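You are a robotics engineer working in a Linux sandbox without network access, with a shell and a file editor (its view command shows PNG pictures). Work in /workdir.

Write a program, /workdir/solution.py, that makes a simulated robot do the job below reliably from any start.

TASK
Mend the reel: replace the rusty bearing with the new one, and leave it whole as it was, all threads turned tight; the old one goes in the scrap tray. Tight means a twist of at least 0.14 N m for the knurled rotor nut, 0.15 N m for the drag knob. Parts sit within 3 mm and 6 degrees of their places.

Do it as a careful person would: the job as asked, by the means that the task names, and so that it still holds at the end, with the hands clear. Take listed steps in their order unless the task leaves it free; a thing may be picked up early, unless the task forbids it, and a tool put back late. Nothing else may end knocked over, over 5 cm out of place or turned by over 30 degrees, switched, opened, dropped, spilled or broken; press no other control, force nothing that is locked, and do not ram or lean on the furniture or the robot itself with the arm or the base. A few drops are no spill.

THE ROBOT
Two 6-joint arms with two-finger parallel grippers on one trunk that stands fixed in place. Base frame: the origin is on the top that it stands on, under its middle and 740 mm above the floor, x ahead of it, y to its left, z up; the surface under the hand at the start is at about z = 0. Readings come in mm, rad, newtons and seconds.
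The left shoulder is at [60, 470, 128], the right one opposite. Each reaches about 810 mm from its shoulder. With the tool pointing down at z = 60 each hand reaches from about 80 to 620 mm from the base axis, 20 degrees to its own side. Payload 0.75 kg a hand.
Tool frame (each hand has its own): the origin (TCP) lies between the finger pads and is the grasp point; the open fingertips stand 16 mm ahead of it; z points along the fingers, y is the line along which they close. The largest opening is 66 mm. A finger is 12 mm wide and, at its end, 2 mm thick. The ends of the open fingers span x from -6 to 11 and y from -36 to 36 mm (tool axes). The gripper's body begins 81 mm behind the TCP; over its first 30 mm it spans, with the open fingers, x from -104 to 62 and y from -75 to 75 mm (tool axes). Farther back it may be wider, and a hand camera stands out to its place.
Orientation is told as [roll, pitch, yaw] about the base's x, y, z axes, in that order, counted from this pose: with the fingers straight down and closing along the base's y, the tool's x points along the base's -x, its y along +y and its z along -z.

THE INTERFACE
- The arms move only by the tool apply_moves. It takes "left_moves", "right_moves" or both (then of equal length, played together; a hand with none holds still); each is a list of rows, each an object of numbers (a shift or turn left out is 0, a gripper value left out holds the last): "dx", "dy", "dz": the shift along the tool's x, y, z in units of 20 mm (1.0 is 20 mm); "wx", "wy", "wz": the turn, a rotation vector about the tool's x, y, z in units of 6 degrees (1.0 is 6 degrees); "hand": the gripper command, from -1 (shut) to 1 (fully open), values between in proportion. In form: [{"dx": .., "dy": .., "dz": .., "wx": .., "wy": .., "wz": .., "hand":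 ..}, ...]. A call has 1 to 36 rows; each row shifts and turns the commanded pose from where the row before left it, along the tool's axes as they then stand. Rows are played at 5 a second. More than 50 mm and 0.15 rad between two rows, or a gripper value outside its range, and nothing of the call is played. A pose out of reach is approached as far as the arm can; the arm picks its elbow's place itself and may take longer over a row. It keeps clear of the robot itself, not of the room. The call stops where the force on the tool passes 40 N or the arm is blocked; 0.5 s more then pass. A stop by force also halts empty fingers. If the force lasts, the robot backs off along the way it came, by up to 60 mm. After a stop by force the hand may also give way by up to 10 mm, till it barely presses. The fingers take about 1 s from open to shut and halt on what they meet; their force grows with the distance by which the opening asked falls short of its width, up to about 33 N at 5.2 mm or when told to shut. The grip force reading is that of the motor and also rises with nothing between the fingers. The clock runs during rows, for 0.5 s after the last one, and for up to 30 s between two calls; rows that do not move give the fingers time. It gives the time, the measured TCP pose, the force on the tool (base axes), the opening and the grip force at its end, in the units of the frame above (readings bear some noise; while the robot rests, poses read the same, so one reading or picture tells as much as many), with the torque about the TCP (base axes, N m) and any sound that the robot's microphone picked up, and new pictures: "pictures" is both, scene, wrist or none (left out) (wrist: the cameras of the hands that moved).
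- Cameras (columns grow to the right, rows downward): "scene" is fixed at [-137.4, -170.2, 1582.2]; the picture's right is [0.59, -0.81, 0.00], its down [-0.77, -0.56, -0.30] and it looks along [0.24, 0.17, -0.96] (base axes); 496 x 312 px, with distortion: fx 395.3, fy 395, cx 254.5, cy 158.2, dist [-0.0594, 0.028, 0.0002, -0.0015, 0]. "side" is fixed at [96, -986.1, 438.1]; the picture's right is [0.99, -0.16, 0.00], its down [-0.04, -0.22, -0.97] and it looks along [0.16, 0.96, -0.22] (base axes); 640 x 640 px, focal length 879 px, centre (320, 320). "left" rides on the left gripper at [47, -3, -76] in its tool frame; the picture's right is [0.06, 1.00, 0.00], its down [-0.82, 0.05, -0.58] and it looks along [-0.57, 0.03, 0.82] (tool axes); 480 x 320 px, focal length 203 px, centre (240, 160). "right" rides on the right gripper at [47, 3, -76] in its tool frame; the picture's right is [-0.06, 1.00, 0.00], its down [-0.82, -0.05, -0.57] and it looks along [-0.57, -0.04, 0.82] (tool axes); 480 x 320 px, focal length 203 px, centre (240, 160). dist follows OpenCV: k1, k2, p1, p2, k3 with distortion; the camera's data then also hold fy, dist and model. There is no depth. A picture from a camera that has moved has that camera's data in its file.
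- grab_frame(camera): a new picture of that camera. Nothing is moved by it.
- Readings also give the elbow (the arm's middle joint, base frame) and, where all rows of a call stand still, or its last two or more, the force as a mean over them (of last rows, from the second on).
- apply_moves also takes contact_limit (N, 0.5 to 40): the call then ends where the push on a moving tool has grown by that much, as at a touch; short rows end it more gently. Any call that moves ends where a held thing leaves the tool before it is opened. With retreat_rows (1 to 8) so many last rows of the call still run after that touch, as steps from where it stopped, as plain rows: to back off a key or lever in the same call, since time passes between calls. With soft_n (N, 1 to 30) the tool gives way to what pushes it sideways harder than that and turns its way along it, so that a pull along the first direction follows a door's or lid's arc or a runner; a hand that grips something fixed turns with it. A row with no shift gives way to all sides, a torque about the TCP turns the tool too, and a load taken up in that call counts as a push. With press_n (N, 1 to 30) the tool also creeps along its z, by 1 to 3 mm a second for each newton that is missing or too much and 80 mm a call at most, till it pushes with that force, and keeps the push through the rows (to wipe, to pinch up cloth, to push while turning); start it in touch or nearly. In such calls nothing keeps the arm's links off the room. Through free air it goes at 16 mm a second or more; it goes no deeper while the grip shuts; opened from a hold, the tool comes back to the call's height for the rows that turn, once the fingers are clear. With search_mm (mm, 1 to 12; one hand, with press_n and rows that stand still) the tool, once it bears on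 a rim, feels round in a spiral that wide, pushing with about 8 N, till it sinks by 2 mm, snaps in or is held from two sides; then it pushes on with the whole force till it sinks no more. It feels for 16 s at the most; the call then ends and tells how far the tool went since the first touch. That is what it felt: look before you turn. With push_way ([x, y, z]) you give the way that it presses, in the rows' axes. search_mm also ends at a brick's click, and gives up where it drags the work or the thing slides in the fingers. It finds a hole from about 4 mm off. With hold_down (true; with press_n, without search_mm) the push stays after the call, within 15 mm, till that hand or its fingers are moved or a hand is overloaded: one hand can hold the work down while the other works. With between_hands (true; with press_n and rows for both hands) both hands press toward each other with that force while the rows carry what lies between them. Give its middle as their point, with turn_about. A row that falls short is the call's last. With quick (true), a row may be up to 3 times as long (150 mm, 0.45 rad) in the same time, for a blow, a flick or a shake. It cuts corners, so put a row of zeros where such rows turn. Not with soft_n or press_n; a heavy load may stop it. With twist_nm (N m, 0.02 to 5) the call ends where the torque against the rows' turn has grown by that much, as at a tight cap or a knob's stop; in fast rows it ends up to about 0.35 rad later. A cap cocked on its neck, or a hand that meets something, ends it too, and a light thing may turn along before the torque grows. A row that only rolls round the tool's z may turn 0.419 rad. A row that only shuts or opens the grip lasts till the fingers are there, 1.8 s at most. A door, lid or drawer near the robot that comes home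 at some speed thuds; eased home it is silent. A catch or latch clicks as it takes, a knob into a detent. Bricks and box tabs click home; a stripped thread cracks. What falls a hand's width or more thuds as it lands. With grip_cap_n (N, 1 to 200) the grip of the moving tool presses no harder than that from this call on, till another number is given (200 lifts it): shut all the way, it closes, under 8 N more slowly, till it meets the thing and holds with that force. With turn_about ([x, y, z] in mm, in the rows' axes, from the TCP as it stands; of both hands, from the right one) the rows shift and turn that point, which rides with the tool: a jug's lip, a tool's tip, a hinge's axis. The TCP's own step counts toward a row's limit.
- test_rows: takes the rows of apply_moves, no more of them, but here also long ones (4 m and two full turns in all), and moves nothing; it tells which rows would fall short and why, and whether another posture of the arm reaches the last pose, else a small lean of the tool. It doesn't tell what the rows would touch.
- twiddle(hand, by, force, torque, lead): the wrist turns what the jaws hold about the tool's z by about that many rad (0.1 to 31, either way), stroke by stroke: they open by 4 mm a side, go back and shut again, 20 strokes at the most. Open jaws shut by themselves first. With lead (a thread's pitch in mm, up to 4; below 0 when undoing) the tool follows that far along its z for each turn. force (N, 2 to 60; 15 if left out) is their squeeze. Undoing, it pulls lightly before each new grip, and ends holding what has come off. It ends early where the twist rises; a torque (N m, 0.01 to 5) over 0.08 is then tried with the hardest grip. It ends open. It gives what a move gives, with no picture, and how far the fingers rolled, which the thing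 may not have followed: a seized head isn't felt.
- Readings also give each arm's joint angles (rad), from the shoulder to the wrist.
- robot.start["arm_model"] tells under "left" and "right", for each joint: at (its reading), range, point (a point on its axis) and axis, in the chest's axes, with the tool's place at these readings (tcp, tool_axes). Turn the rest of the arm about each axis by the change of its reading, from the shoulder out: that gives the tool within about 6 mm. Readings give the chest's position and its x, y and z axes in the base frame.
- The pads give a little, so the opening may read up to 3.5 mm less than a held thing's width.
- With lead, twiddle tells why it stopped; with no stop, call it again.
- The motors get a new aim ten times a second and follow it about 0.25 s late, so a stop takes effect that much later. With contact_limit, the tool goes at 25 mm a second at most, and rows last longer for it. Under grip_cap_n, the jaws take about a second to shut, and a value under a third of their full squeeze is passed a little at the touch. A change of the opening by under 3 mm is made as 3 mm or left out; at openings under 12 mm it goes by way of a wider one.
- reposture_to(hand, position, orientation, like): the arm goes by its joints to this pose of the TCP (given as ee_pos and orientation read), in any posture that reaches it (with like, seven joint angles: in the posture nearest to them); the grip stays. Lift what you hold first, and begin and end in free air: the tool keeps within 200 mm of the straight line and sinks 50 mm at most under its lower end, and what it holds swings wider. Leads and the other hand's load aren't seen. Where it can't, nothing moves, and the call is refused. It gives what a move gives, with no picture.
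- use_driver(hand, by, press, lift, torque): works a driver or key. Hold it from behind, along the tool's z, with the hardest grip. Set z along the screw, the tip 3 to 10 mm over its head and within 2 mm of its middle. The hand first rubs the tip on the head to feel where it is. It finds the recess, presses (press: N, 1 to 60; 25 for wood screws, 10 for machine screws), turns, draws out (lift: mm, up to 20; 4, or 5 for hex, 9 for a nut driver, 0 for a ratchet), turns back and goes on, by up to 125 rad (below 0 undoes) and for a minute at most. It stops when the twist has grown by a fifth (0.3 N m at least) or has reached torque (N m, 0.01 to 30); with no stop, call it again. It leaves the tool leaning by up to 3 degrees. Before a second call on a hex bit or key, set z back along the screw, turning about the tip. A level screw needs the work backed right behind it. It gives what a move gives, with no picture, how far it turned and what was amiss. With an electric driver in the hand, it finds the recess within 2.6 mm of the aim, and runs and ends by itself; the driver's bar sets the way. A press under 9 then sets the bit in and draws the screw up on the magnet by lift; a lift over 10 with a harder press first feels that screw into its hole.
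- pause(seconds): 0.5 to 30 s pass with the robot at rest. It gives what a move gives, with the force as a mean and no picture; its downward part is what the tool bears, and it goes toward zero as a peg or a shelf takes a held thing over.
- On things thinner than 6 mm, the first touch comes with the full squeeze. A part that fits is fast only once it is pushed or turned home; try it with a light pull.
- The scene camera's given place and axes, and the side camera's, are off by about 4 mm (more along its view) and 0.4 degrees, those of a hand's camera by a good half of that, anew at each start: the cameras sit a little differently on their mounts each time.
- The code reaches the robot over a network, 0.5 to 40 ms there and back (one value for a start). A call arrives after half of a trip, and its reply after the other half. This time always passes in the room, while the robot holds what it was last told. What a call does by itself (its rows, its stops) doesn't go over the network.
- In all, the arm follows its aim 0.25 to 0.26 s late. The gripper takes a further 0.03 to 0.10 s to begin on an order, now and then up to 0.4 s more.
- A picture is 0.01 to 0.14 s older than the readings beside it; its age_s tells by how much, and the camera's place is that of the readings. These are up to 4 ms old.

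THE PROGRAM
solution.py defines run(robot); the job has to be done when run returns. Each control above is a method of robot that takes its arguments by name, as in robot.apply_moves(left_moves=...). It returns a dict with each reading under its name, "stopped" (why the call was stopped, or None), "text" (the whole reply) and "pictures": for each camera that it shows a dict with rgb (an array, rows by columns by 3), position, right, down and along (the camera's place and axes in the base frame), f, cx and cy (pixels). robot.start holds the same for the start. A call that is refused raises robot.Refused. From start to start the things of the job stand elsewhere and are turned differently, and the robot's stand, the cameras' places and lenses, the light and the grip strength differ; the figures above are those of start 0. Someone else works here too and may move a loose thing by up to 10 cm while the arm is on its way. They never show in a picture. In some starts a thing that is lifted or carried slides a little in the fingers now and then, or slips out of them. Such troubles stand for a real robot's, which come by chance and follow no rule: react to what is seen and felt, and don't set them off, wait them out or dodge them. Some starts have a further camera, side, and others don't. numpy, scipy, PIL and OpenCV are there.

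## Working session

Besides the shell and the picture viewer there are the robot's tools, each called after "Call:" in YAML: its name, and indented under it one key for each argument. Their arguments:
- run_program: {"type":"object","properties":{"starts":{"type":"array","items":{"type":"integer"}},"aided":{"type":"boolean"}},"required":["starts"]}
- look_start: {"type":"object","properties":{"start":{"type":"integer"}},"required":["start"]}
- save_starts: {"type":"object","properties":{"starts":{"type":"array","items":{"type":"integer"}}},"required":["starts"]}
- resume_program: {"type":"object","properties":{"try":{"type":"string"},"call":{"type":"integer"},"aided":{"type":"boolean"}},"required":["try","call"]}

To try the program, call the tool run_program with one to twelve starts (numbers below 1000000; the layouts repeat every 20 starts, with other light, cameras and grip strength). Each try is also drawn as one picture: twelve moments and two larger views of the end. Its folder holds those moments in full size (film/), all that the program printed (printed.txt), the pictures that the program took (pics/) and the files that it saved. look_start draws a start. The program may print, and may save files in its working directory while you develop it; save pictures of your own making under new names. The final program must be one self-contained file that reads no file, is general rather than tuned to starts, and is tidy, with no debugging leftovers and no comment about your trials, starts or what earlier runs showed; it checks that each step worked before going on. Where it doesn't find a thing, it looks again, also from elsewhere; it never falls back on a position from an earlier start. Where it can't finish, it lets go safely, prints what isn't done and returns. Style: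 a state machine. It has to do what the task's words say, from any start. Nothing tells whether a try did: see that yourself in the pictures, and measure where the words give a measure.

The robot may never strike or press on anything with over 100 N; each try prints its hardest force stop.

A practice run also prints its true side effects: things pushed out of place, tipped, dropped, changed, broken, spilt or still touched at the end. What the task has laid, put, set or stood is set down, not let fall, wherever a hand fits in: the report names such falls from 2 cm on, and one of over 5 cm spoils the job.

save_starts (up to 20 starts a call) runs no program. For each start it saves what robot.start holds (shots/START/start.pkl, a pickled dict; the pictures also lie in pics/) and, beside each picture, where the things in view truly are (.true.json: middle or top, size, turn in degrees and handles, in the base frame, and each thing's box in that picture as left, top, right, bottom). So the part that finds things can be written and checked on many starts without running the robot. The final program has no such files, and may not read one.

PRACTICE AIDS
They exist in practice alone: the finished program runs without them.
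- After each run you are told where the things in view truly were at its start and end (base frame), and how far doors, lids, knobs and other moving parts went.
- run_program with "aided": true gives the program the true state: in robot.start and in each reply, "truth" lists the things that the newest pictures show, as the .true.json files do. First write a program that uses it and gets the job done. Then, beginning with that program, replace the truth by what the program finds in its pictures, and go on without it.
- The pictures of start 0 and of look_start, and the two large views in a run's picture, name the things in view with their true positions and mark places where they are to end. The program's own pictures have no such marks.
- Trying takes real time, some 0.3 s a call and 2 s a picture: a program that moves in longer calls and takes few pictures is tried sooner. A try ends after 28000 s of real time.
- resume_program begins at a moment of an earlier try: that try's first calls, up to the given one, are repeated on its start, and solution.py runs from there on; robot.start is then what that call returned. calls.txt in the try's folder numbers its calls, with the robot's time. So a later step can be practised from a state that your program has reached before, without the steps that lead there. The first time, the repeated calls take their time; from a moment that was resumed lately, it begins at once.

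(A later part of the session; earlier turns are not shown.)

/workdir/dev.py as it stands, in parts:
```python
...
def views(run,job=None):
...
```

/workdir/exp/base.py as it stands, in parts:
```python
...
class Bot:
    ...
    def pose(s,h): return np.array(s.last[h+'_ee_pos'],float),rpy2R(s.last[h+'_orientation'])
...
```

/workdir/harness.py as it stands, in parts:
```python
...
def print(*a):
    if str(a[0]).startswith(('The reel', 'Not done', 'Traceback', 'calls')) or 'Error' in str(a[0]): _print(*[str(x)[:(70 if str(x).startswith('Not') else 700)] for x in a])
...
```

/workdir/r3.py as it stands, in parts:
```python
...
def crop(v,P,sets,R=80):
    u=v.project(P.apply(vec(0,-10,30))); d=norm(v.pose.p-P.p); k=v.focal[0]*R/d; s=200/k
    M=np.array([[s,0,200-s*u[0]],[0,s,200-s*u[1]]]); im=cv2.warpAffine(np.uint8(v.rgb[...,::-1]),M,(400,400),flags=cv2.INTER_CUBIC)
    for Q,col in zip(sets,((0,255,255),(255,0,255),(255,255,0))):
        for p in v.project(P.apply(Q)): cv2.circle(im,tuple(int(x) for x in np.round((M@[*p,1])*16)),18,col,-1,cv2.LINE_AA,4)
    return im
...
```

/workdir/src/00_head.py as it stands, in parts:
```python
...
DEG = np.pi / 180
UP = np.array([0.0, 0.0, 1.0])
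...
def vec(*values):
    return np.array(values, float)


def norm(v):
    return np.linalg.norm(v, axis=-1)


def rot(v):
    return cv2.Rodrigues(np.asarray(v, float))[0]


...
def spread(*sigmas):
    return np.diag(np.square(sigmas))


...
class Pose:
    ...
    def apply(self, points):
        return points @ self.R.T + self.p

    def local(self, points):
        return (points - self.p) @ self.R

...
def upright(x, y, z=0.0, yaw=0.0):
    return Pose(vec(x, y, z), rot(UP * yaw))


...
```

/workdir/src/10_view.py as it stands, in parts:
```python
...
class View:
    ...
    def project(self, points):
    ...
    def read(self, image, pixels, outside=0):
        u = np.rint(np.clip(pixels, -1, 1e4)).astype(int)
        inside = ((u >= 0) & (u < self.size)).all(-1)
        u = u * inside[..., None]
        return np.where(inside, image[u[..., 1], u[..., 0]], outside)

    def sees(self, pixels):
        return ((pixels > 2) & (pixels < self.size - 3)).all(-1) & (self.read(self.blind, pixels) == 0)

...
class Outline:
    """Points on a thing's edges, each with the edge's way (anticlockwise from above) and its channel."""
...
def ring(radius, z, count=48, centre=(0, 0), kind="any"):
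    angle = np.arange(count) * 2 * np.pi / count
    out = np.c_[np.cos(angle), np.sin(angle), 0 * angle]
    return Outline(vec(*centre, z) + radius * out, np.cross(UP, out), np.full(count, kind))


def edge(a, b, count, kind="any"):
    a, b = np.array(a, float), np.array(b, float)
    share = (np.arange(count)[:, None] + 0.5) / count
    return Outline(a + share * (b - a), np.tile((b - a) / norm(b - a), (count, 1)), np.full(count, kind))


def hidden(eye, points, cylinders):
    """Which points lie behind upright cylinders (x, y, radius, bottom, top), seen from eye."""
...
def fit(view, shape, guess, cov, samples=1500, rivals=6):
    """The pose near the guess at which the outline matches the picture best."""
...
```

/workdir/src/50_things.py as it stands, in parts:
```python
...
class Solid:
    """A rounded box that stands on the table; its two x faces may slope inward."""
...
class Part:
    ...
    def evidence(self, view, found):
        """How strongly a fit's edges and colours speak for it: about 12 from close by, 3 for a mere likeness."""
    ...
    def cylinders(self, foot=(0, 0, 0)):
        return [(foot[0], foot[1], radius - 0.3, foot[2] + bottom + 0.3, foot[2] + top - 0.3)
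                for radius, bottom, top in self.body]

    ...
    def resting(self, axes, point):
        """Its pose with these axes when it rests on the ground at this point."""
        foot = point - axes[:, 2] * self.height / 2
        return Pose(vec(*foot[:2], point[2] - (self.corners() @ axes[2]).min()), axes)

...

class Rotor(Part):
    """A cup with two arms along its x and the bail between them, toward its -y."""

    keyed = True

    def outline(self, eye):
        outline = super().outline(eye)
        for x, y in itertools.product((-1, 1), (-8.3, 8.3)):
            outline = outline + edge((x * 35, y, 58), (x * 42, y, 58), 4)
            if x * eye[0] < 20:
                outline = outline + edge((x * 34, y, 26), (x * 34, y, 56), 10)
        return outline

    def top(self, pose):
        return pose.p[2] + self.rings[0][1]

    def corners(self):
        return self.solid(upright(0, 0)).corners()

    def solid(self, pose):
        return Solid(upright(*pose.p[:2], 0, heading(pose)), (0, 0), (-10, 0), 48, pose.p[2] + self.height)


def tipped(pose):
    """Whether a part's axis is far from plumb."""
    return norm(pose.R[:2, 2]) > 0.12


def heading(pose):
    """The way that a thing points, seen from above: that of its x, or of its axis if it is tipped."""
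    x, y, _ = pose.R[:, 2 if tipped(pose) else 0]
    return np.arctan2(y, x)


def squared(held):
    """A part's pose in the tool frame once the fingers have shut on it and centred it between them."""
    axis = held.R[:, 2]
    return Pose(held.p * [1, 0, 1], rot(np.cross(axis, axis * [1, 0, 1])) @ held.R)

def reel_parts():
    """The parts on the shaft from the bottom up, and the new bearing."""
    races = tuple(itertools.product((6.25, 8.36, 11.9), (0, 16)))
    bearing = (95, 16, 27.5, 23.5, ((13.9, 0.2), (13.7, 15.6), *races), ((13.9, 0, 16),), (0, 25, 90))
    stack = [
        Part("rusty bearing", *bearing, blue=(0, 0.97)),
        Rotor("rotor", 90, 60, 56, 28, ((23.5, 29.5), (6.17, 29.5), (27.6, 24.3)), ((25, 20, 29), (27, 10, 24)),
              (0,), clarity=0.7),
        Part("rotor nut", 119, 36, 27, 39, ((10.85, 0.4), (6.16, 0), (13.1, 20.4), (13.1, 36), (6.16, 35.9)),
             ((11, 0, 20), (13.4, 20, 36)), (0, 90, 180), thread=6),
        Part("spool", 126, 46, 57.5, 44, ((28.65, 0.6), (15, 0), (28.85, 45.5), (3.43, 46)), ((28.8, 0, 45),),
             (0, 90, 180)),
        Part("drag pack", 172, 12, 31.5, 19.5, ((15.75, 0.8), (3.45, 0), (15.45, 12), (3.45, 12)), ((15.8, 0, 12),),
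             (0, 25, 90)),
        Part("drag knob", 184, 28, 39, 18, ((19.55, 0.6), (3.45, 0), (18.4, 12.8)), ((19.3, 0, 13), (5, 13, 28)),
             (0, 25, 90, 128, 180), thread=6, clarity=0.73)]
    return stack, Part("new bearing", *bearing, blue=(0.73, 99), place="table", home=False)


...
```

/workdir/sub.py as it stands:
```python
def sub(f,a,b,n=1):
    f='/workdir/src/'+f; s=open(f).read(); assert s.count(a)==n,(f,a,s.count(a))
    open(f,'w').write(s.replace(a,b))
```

View /workdir/v/a.jpg

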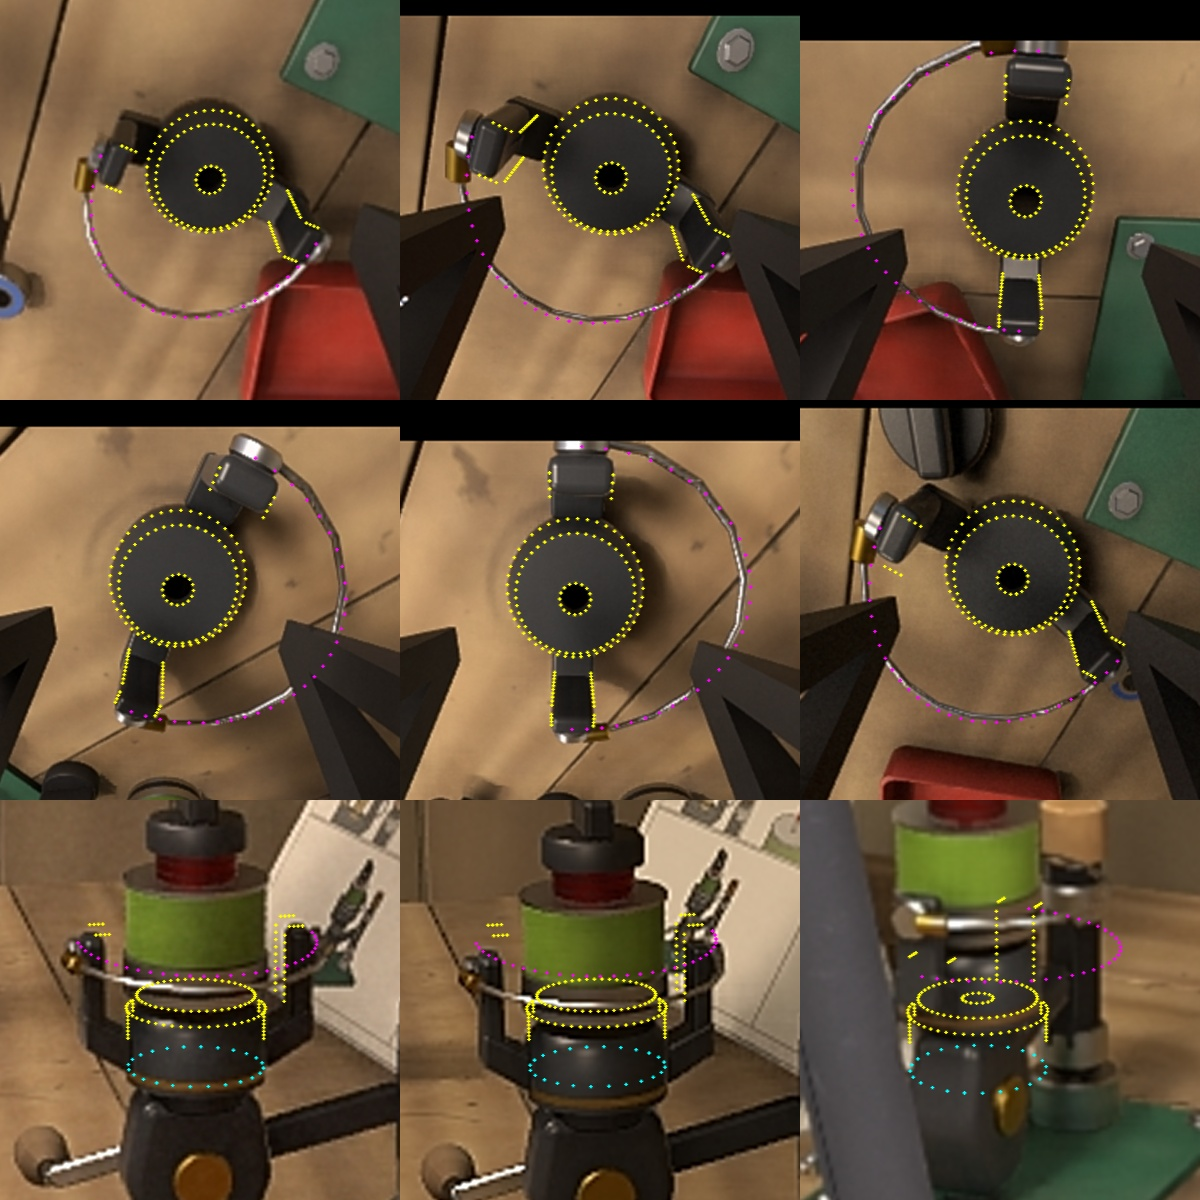

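```bash
cd /workdir; cp -r src old/src_025; python - <<'E'
from sub import sub
s=open('src/50_things.py').read()
a=s.index('class Rotor(Part):'); b=s.index('def tipped(pose):')
s=s[:a]+'''class Rotor(Part):
    """A cup with two arms along its x and the bail between them, toward its -y."""

    keyed = True
    BAIL = vec(47.6, 56.6, 52.5)    # its two half axes and its height

    def bail(self):
        wire = ring(1, 0, 64)[36:61]
        return Outline(wire.points * self.BAIL + UP * self.BAIL, wire.ways * self.BAIL / self.BAIL[1], wire.kinds)

    def outline(self, eye):
        edges = []
        for side, y in itertools.product((-1, 1), (-8.3, 8.3)):
            edges.append(edge((side * 35, y, 58), (side * 42, y, 58), 4))
            for x, in_front in ((34, side * eye[0] < 34), (42, side * eye[0] > 42)):
                if in_front != ((eye[1] - y) * y > 0):
                    edges.append(edge((side * x, y, 26), (side * x, y, 56), 10))
        wire = self.bail()
        across = np.cross(wire.ways, eye - wire.points)
        for side in (-1.1, 1.1):
            edges.append(Outline(wire.points + side * across / norm(across)[:, None], wire.ways, wire.kinds))
        extra = sum(edges[1:], edges[0])
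        return super().outline(eye) + extra[~hidden(eye, extra.points, self.cylinders())]

    def top(self, pose):
        return super().top(pose) if tipped(pose) else pose.p[2] + self.rings[0][1]

    def corners(self):
        arms = list(itertools.product((-50, 50), (-8, 8), (46, 59))) + list(itertools.product((-42, 42), (-8, 8), (20,)))
        return np.vstack([super().corners(), self.bail().points[::3], arms])

    def solid(self, pose):
        if tipped(pose):
            return super().solid(pose)
        return Solid(upright(*pose.p[:2], 0, heading(pose)), (0, 0), (-10, 0), 48, pose.p[2] + self.height)


'''+s[b:]
open('src/50_things.py','w').write(s)
sub('50_things.py','''((23.5, 29.5), (6.17, 29.5), (27.6, 24.3)), ((25, 20, 29), (27, 10, 24)),
              (0,), clarity=0.7),''','''((23.5, 29.5), (6.17, 29.5), (27.6, 24.3), (27.4, 0.5), (20, 0)),
              ((25, 20, 29), (27.4, 0, 24)), (0,), clarity=0.7),''')
E
cat > r4.py <<'E'
from r3 import *
T={}
for run,n0,P in (('025_start40',334,(287,333,28)),('025_start46',329,(81,-190,36)),('024_start45',447,(26,86,26))):
    c=[]
    for n,a,v,r in views(run):
        if n<=n0: continue
        u=v.project(vec(*P)); d=norm(v.pose.p-P)
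        if v.sees(u) and 50<u[0]<430 and 40<u[1]<280: c.append((d,n,v))
    c.sort(key=lambda x:x[0]); T[run]=(vec(*P),c)
pickle.dump(T,open('/tmp/rotor_tip.pk','wb'))
ims=[]
for run,(P,c) in T.items():
    for d,n,v in c[:3]:
        fits=[]
        for tilt,spin in ((60,90),(60,60),(60,120),(118,-90)):
            for h in range(0,360,20):
                g=part.resting(rot(UP*h*DEG)@rot([0,tilt*DEG,0])@rot(UP*spin*DEG),P*[1,1,0])
                fits.append(fit(v,part.outline,g,spread(12,12,2,6*DEG,6*DEG,10*DEG),1500,2))
        f=max(fits,key=lambda f:f.merit); e=Rotation.from_matrix(f.pose.R).as_euler('ZYZ')/DEG
        print(run,n,round(d),'sup %.2f'%f.support,f.count,e.round(),f.pose.apply(vec(0,-16,30)).round(),'low %.1f'%f.pose.apply(part.corners())[:,2].min(),'ev %.1f'%part.evidence(v,f))
        ims.append(crop(v,f.pose,[part.outline(f.pose.local(v.pose.p)).points]))
cv2.imwrite('v/a.jpg',np.vstack([np.hstack(ims[i:i+3]) for i in range(0,len(ims),3)]))
E
python r4.py
```

```text
025_start40 357 218 sup 0.75 177 [52. 60. 61.] [286. 324.  27.] low 0.7 ev 19.9
025_start40 369 228 sup 0.72 172 [53. 60. 60.] [286. 326.  29.] low 2.1 ev 20.0
025_start40 348 256 sup 0.67 84 [53. 61. 57.] [285. 325.  27.] low 0.8 ev 6.3
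025_start46 357 184 sup 0.65 153 [-160.  118.  -88.] [  89. -195.   35.] low -1.5 ev 20.1
025_start46 345 186 sup 0.69 162 [-160.  118.  -86.] [  89. -196.   35.] low -3.0 ev 22.4
025_start46 381 266 sup 0.77 137 [-162.  117.  -87.] [  87. -195.   37.] low 0.6 ev 19.9
024_start45 479 151 sup 0.54 109 [-121.   58.   59.] [14. 89. 28.] low 0.4 ev 4.9
024_start45 451 231 sup 0.58 129 [-112.   59.  102.] [29. 80. 27.] low 2.1 ev 7.1
024_start45 512 281 sup 0.57 116 [-113.   59.   92.] [25. 81. 24.] low -1.1 ev 10.5
```

View /workdir/v/a.jpg

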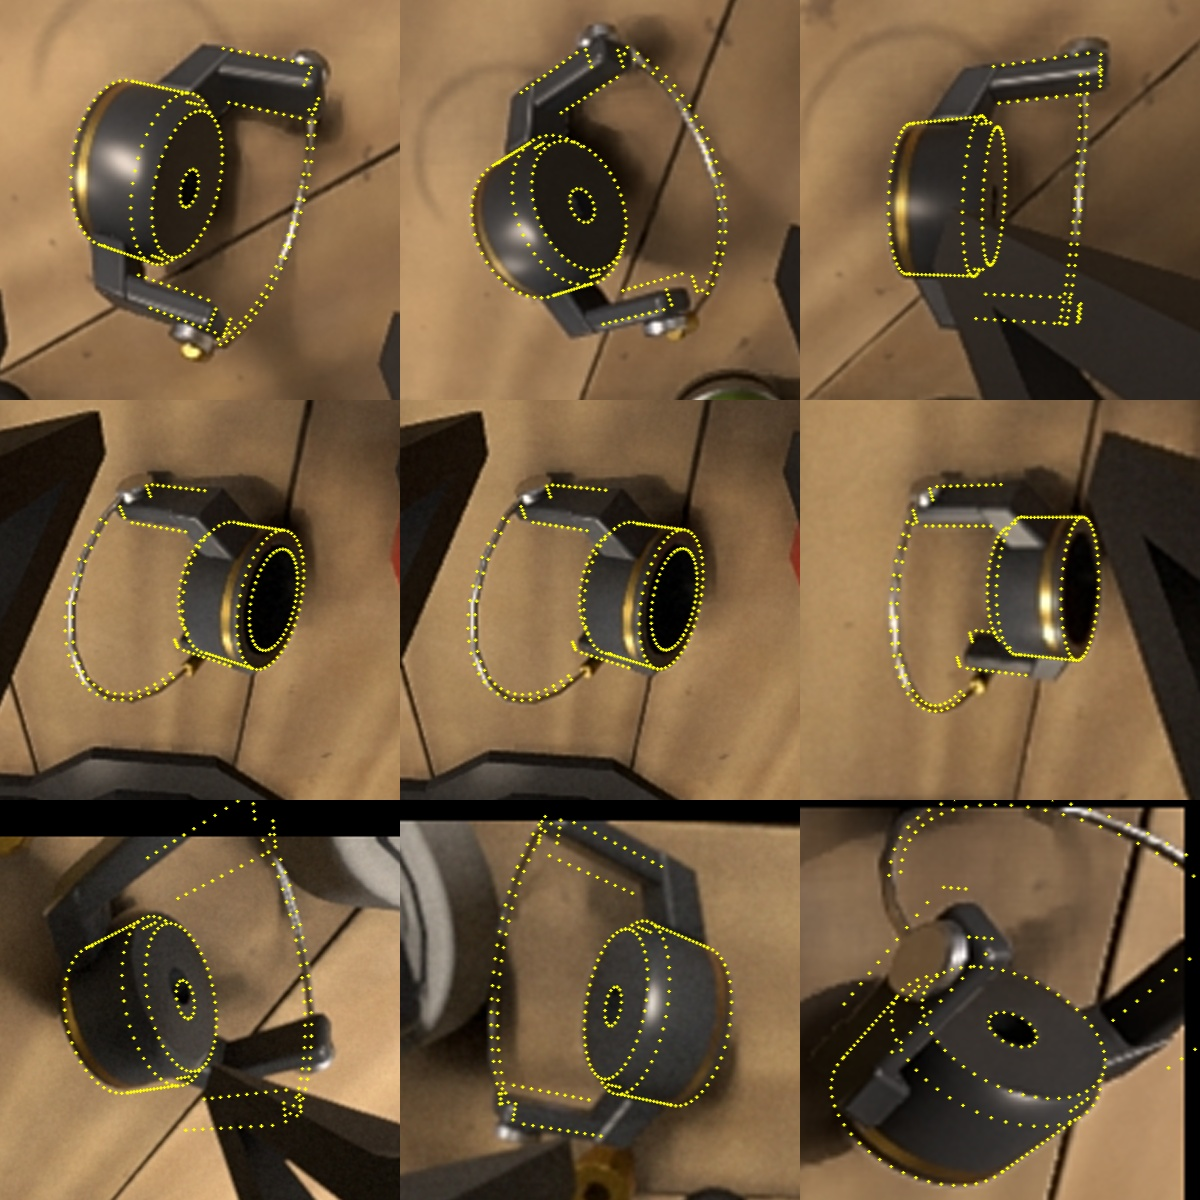

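```bash
cd /workdir && ls && wc -l src/* && cat build.py && ls runs | tail -30
```

```text
a1.py
a2.py
a3.py
a4.py
a5.py
a6.py
build.py
c1.py
c2.py
c3.py
c4.py
c5.py
c6.py
c7.py
d1.py
d2.py
d3.py
d4.py
dev.py
dump.py
exp
f1.py
f2.py
f3.py
g2.py
g3.py
g4.py
g5.py
g6.py
g7.py
g8.py
g9.py
harness.py
k1.py
k2.py
kin.py
lg.py
m1.py
m2.py
mo.py
mont.py
n1.py
n2.py
n3.py
n4.py
n5.py
old
pics
q1.py
q2.py
q3.py
r1.py
r2.py
r3.py
r4.py
runs
sh.sh
sheet.py
shots
sl.py
sm.py
smoke.py
solution.py
src
start0
sub.py
t0.py
t1.py
tr.py
v
vis.py
   86 src/00_head.py
  233 src/10_view.py
   21 src/20_hand.py
   53 src/30_kin.py
   65 src/35_cal.py
  227 src/40_arm.py
  268 src/50_things.py
  157 src/55_spot.py
  215 src/60_bench.py
  659 src/70_job.py
 1984 total
import glob,sys
s=''.join(open(f).read() for f in sorted(glob.glob('/workdir/src/*.py')))
for a in sys.argv[1:]: s+=open(a).read() if a.endswith('.py') else '\n'+a+'\n'
open('/workdir/solution.py','w').write(s); compile(s,'solution.py','exec'); print(len(s.split('\n')),'lines')
023_start48
023_start49
023_start53
023_start54
023_start56
024_start40
024_start41
024_start42
024_start43
024_start45
024_start46
024_start47
024_start48
024_start49
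024_start53
024_start54
024_start56
025_start40
025_start41
025_start42
025_start43
025_start45
025_start46
025_start47
025_start48
025_start49
025_start53
025_start54
025_start56
026_start0
```

```bash
cd /workdir && cat src/00_head.py src/10_view.py src/20_hand.py src/30_kin.py
```

```text
"""Replaces the rusty bearing of a spinning reel and puts the reel together again.

Lengths are in mm, angles in rad, forces in N. Poses are in the base frame.
"""
import itertools
from dataclasses import dataclass, field

import cv2
import numpy as np
from scipy.spatial.transform import Rotation

DEG = np.pi / 180
UP = np.array([0.0, 0.0, 1.0])
TOOL_DOWN = np.diag([-1.0, 1.0, -1.0])


class Trouble(Exception):
    """A step did not work."""


# ---------------------------------------------------------------- geometry

def vec(*values):
    return np.array(values, float)


def norm(v):
    return np.linalg.norm(v, axis=-1)


def rot(v):
    return cv2.Rodrigues(np.asarray(v, float))[0]


def rotvec(matrix):
    return Rotation.from_matrix(matrix).as_rotvec()


def skew(v):
    return np.cross(np.eye(3), v)


def wrap(angle):
    return (angle + np.pi) % (2 * np.pi) - np.pi


def toward(yaw):
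    return vec(np.cos(yaw), np.sin(yaw))


def spread(*sigmas):
    return np.diag(np.square(sigmas))


@dataclass
class Pose:
    p: np.ndarray
    R: np.ndarray = field(default_factory=lambda: np.eye(3))

    def __matmul__(self, other):
        return Pose(self.p + self.R @ other.p, self.R @ other.R)

    def inverse(self):
        return Pose(-self.p @ self.R, self.R.T)

    def apply(self, points):
        return points @ self.R.T + self.p

    def local(self, points):
        return (points - self.p) @ self.R

    def moved(self, twist):
        """Shifted by twist[:3] and turned about its own origin by twist[3:], in outer axes."""
        return Pose(self.p + twist[:3], rot(twist[3:]) @ self.R)

    def minus(self, other):
        return np.r_[self.p - other.p, rotvec(self.R @ other.R.T)]


def upright(x, y, z=0.0, yaw=0.0):
    return Pose(vec(x, y, z), rot(UP * yaw))


def tool_pose(position, yaw, lean=0.0):
    """Fingers down; a lean above 0 tips the hand's body away from where its camera looks."""
    return Pose(np.array(position, float), rot(UP * yaw) @ rot([0, -lean, 0]) @ TOOL_DOWN)


# ---------------------------------------------------------------- pictures and outline fitting

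class View:
    """A picture with the pose and the lens of its camera."""

    DIRECTIONS = 8

    def __init__(self, picture):
        self.rgb = np.asarray(picture["rgb"], np.float32)
        axes = np.array([picture["right"], picture["down"], picture["along"]], float).T
        self.pose = Pose(np.array(picture["position"], float), Rotation.from_matrix(axes).as_matrix())
        self.focal = vec(picture["f"], picture.get("fy", picture["f"]))
        self.centre = vec(picture["cx"], picture["cy"]) - 0.5
        self.dist = picture.get("dist")
        self.size = vec(*self.rgb.shape[1::-1])
        self.blind = np.zeros(self.rgb.shape[:2], np.uint8)
        self.channels, self.gaps = {}, {}

    def project(self, points):
        q = self.pose.local(points)
        xy = q[..., :2] / np.maximum(q[..., 2:], 1.0)
        if self.dist is not None:
            k1, k2, p1, p2, k3 = self.dist
            x, y = np.moveaxis(np.clip(xy, -1.5, 1.5), -1, 0)
            r = x * x + y * y
            gain = 1 + r * (k1 + r * (k2 + r * k3))
            xy = np.stack([x * gain + 2 * p1 * x * y + p2 * (r + 2 * x * x),
                           y * gain + 2 * p2 * x * y + p1 * (r + 2 * y * y)], -1)
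        return xy * self.focal + self.centre

    def on_level(self, pixels, z):
        """Where the rays through these pixels meet the level plane at height z."""
        xy = (np.reshape(pixels, (-1, 2)) - self.centre) / self.focal
        if self.dist is not None:
            xy = cv2.undistortPoints(xy[:, None], np.eye(3), np.array(self.dist, float))[:, 0]
        rays = np.c_[xy, np.ones(len(xy))] @ self.pose.R.T
        return self.pose.p + rays * (z - self.pose.p[2]) / np.minimum(rays[:, 2:], -1e-3)

    def read(self, image, pixels, outside=0):
        u = np.rint(np.clip(pixels, -1, 1e4)).astype(int)
        inside = ((u >= 0) & (u < self.size)).all(-1)
        u = u * inside[..., None]
        return np.where(inside, image[u[..., 1], u[..., 0]], outside)

    def sees(self, pixels):
        return ((pixels > 2) & (pixels < self.size - 3)).all(-1) & (self.read(self.blind, pixels) == 0)

    def silhouette(self, points):
        """A mask of what a convex thing with these corners hides."""
        mask, points = np.zeros_like(self.blind), points[self.pose.local(points)[:, 2] > 5]
        if len(points):
            pixels = np.int32(np.rint(np.clip(self.project(points), -3000, 3000)))
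            cv2.fillConvexPoly(mask, cv2.convexHull(pixels), 1)
        return mask

    def cover(self, points):
        self.blind |= self.silhouette(points)

    def colours(self, points):
        """Samples of the colours on a convex thing with these corners, and of those round it."""
        mask = self.silhouette(points)
        depth, gap = (cv2.distanceTransform(side, cv2.DIST_L2, 3) * (self.blind == 0) for side in (mask, 1 - mask))
        image = cv2.GaussianBlur(self.rgb, (0, 0), 0.8) + 12
        on, around = image[depth > 1.5], image[(gap > 2.5) & (gap < 3 + 0.35 * np.sqrt(mask.sum()))]
        return on[::len(on) // 200 + 1], around[::len(around) // 400 + 1]

    def channel(self, name):
        """The colour picture, or a map that is high on things of one hue."""
        if name not in self.channels:
            red, green, blue = np.moveaxis(self.rgb, -1, 0)
            level = cv2.GaussianBlur(self.rgb.mean(2), (0, 0), 4) + 20
            hues = {"green": green - red, "red": red - 1.8 * green, "blue": blue - red}
            image = self.rgb if name == "any" else hues[name][..., None]
            self.channels[name] = image * (100 / level)[..., None]
        return self.channels[name]

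    def gap_maps(self, name):
        """For each edge direction, the distance to the nearest such edge."""
        if name not in self.gaps:
            image = cv2.GaussianBlur(self.channel(name), (0, 0), 0.8)
            image = image.reshape(*self.blind.shape, -1)
            dx, dy = (cv2.Sobel(image, cv2.CV_32F, *d).reshape(image.shape) for d in ((1, 0), (0, 1)))
            best = np.argmax(dx * dx + dy * dy, 2)[..., None]
            dx, dy = (np.take_along_axis(d, best, 2)[..., 0] for d in (dx, dy))
            edges = cv2.Canny(dx.astype(np.int16), dy.astype(np.int16), 25, 50, L2gradient=True) > 0
            angle = np.arctan2(dy, dx)
            maps = []
            for k in range(self.DIRECTIONS):
                near = abs(wrap(2 * angle - k * 2 * np.pi / self.DIRECTIONS)) < 40 * DEG
                maps.append(cv2.distanceTransform(np.uint8(~(edges & near)), cv2.DIST_L2, 3))
            self.gaps[name] = np.minimum(maps, 20)
        return self.gaps[name]

    def edge_offsets(self, name, pixels, normals, reach):
        """How far along each normal the likeliest edge lies; nan where there is none."""
        steps = np.arange(-reach - 1, reach + 1.01, 0.5)
        line = pixels[:, None] + normals[:, None] * steps[:, None]
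        across = (normals[:, ::-1] * [1, -1])[:, None]
        profile = sum(cv2.remap(self.channel(name), np.float32(line + k * across), None, cv2.INTER_CUBIC,
                                borderMode=cv2.BORDER_REPLICATE) for k in (-1, 0, 1)) / 3
        slope = profile[:, 2:] - profile[:, :-2]
        slope = norm(slope) if name == "any" else -slope
        before, peak, after = slope[:, :-2], slope[:, 1:-1], slope[:, 2:]
        steps = steps[2:-2]
        merit = np.where((peak >= before) & (peak >= after) & (peak > 6),
                         np.sqrt(abs(peak)) * np.exp(-(steps / reach) ** 2), 0)
        at = np.arange(len(pixels)), merit.argmax(1)
        bend = np.minimum(before[at] - 2 * peak[at] + after[at], -1e-6)
        return np.where(merit[at] > 0, steps[at[1]] + 0.25 * (before[at] - after[at]) / bend, np.nan)


@dataclass
class Outline:
    """Points on a thing's edges, each with the edge's way (anticlockwise from above) and its channel."""
    points: np.ndarray
    ways: np.ndarray
    kinds: np.ndarray

    def __add__(self, other):
        return Outline(np.r_[self.points, other.points], np.r_[self.ways, other.ways],
                       np.r_[self.kinds, other.kinds])

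    def __getitem__(self, which):
        return Outline(self.points[which], self.ways[which], self.kinds[which])


def ring(radius, z, count=48, centre=(0, 0), kind="any"):
    angle = np.arange(count) * 2 * np.pi / count
    out = np.c_[np.cos(angle), np.sin(angle), 0 * angle]
    return Outline(vec(*centre, z) + radius * out, np.cross(UP, out), np.full(count, kind))


def edge(a, b, count, kind="any"):
    a, b = np.array(a, float), np.array(b, float)
    share = (np.arange(count)[:, None] + 0.5) / count
    return Outline(a + share * (b - a), np.tile((b - a) / norm(b - a), (count, 1)), np.full(count, kind))


def hidden(eye, points, cylinders):
    """Which points lie behind upright cylinders (x, y, radius, bottom, top), seen from eye."""
    ray = eye - points
    flat = np.square(ray[:, :2]).sum(1) + 1e-9
    result = np.zeros(len(points), bool)
    for x, y, radius, bottom, top in cylinders:
        start = points[:, :2] - (x, y)
        half = (start * ray[:, :2]).sum(1)
        root = np.sqrt(np.maximum(half ** 2 - flat * (np.square(start).sum(1) - radius ** 2), 0))
        low, high = np.sort((vec(bottom, top)[:, None] - points[:, 2]) / (ray[:, 2] + 1e-9), 0)
        inside = np.minimum((root - half) / flat, high) - np.maximum(np.maximum((-root - half) / flat, low), 0)
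        result |= inside * norm(ray) > 2.5
    return result


@dataclass
class Fit:
    pose: Pose
    support: float      # share of the outline in view that lies on edges
    count: int          # points that lie on edges
    weight: np.ndarray  # what the picture alone tells about the pose: information matrix ...
    pull: np.ndarray    # ... and information vector, about pose
    merit: float


def thinned(view, shape, pose):
    """The outline shape(eye) as the view has it, without points that fall together in the picture."""
    outline = shape(pose.local(view.pose.p))
    cells = np.rint(view.project(pose.apply(outline.points)) / 2)
    return outline[np.unique(cells, axis=0, return_index=True)[1]]


def outline_in_view(view, outline, pose):
    points = pose.apply(outline.points)
    pixels = view.project(points)
    ways = view.project(points + 0.1 * outline.ways @ pose.R.T) - pixels
    return points, pixels, ways[:, ::-1] * [-1, 1] / (norm(ways)[:, None] + 1e-12)


def refine(view, shape, guess, cov, pose, reaches=(4, 3, 2, 2)):
    """Pulls the outline shape(eye) onto the picture's edges, held by the guess and its covariance."""
    prior = np.linalg.inv(cov)
    outline = thinned(view, shape, pose)
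    for reach in reaches:
        points, pixels, normals = outline_in_view(view, outline, pose)
        seen = view.sees(pixels)
        offsets = np.full(len(pixels), np.nan)
        for kind in set(outline.kinds[seen]):
            which = seen & (outline.kinds == kind)
            offsets[which] = view.edge_offsets(kind, pixels[which], normals[which], reach)
        found = ~np.isnan(offsets)
        slope = np.stack([((view.project(points + 0.1 * axis) - pixels) * normals).sum(1) / 0.1
                          for axis in np.eye(3)], 1)
        jacobian = np.c_[slope, np.cross(points - pose.p, slope)][found]
        offsets, step = offsets[found], np.zeros(6)
        for width in (reach, reach / 2, reach / 4, reach / 4):
            trust = 1 / (1 + ((offsets - jacobian @ step) / width) ** 2) ** 2 / EDGE_NOISE ** 2
            weight = jacobian.T * trust @ jacobian
            step = np.linalg.solve(weight + prior, jacobian.T @ (trust * offsets) + prior @ guess.minus(pose))
        pose = pose.moved(step)
        offsets = offsets - jacobian @ step
    count = int((abs(offsets) < 0.7).sum())
    away = pose.minus(guess)
    merit = np.exp(-(offsets / 0.7) ** 2).sum() - 0.4 * seen.sum() - 0.5 * away @ prior @ away
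    return Fit(pose, count / max(seen.sum(), 1), count, weight, jacobian.T @ (trust * offsets), merit)


def fit(view, shape, guess, cov, samples=1500, rivals=6):
    """The pose near the guess at which the outline matches the picture best."""
    outline = thinned(view, shape, guess)
    draws = np.random.default_rng(0).standard_normal((samples, 6)) * 1.3
    draws[0] = 0
    twists = draws @ np.linalg.cholesky(cov).T
    points, _, normals = outline_in_view(view, outline, guess)
    turns = Rotation.from_rotvec(twists[:, 3:]).as_matrix()
    pixels = view.project((points - guess.p) @ turns.transpose(0, 2, 1) + (guess.p + twists[:, :3])[:, None])
    bins = np.rint(np.arctan2(normals[:, 1], normals[:, 0]) / np.pi * View.DIRECTIONS).astype(int) % View.DIRECTIONS
    gaps = np.zeros(pixels.shape[:2])
    for kind, k in set(zip(outline.kinds, bins)):
        which = (outline.kinds == kind) & (bins == k)
        gaps[:, which] = view.read(view.gap_maps(kind)[k], pixels[:, which])
    score = np.where(view.sees(pixels), 1 / (1 + (gaps / 2.5) ** 2), 0.3).sum(1) - 0.2 * np.square(draws).sum(1)
    fits = []
    for _ in range(rivals):
        best = score.argmax()
        if score[best] == -np.inf:
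            break
        fits.append(refine(view, shape, guess, cov, guess.moved(twists[best])))
        score[norm(pixels - pixels[best]).mean(1) < 2] = -np.inf
    return max(fits, key=lambda f: f.merit)


EDGE_NOISE = 0.7


# ---------------------------------------------------------------- the hand in its own picture

def finger_outline(width):
    """The edges that a hand's camera sees of its two fingers, in the tool frame."""
    def finger(side):
        y = side * (width / 2 - 0.1)
        return (edge((-2.2, y + side * 0.2, 14), (-17.9, y + side * 4.6, -29), 16)
                + edge((0, y, 16), (6.7, y, 16), 10)
                + edge((8.4, y + side * 2.55, 15), (12.6, y + side * 11.85, -6), 16))
    return finger(-1) + finger(1)


def blind_fingers(view, tool, width):
    """Marks the part of the picture that the fingers cover."""
    for side in (-1, 1):
        corners = vec((8.7, -0.5, 16.5), (-2, -0.5, 16.5), (-36, 8.5, -72), (-20, 90, -60), (22, 90, -40), (22, 30, -40))
        corners[:, 1] = side * (corners[:, 1] + width / 2)
        cv2.fillPoly(view.blind, [np.int32(np.rint(view.project(tool.apply(corners))))], 1)
    view.blind = cv2.dilate(view.blind, np.ones((3, 3), np.uint8))


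# ---------------------------------------------------------------- kinematics

class Linkage:
    """An arm's six joints: waist, shoulder, elbow, forearm roll, wrist pitch and wrist roll."""

    AXES = np.eye(3)[[2, 1, 1, 2, 1, 2]]

    def __init__(self, model, chest):
        used = [i for i, (low, high) in enumerate(model["range"]) if high > low]
        axes, points, angles = (np.array(model[key], float)[used] for key in ("axis", "point", "at"))
        straight, places = Pose(np.array(chest, float)), []
        for axis, point, angle in zip(axes, points, angles):
            places.append(straight.apply(point))
            back = rot(-angle * axis / norm(axis))
            straight = straight @ Pose(point - back @ point, back)
        self.shoulder = places[1]
        self.upper = (places[2] - places[1]) * [1, 0, 1]
        self.fore = norm(places[4] - places[2])
        self.hand = norm(straight.apply(np.array(model["tcp"], float)) - places[4])
        self.span = norm(self.upper) + self.fore - 14
        self.low, self.high = np.array(model["range"], float)[used].T

    def forward(self, joints):
        """The tool's pose, and its twist for a turn of each joint."""
        pose, axes, points = Pose(self.shoulder), [], []
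        links = (0 * UP, self.upper, 0 * UP, self.fore * UP, 0 * UP, self.hand * UP)
        for axis, angle, link in zip(self.AXES, joints, links):
            axes.append(pose.R @ axis)
            points.append(pose.p)
            turn = rot(axis * angle)
            pose = pose @ Pose(turn @ link, turn)
        return pose, np.c_[np.cross(axes, pose.p - points), axes].T

    def inverse(self, position, axes):
        """Joint angles (elbow up), elbow and wrist for tool poses; out of reach the arm is stretched."""
        wrist = position - self.hand * axes[..., 2]
        x, y, z = np.moveaxis(wrist - self.shoulder, -1, 0)
        out, upper = np.hypot(x, y), norm(self.upper)
        far = np.clip(np.hypot(out, z), 10, upper + self.fore - 1e-6)
        waist = np.arctan2(y, x)
        rise = np.arctan2(out, z) - np.arccos((upper ** 2 + far ** 2 - self.fore ** 2) / (2 * upper * far))
        slope = rise + np.pi - np.arccos((upper ** 2 + self.fore ** 2 - far ** 2) / (2 * upper * self.fore))
        shoulder = rise - np.arctan2(self.upper[0], self.upper[2])
        forearm = Rotation.from_euler("ZY", np.stack([waist, slope], -1)).as_matrix()
        m = np.swapaxes(forearm, -1, -2) @ axes
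        joints = np.stack([waist, shoulder, slope - shoulder, np.arctan2(m[..., 1, 2], m[..., 0, 2]),
                           np.arccos(np.clip(m[..., 2, 2], -1, 1)), np.arctan2(m[..., 2, 1], -m[..., 2, 0])], -1)
        return joints, wrist - self.fore * forearm[..., 2], wrist

    def joints(self, pose):
        return self.inverse(pose.p, pose.R)[0]
```

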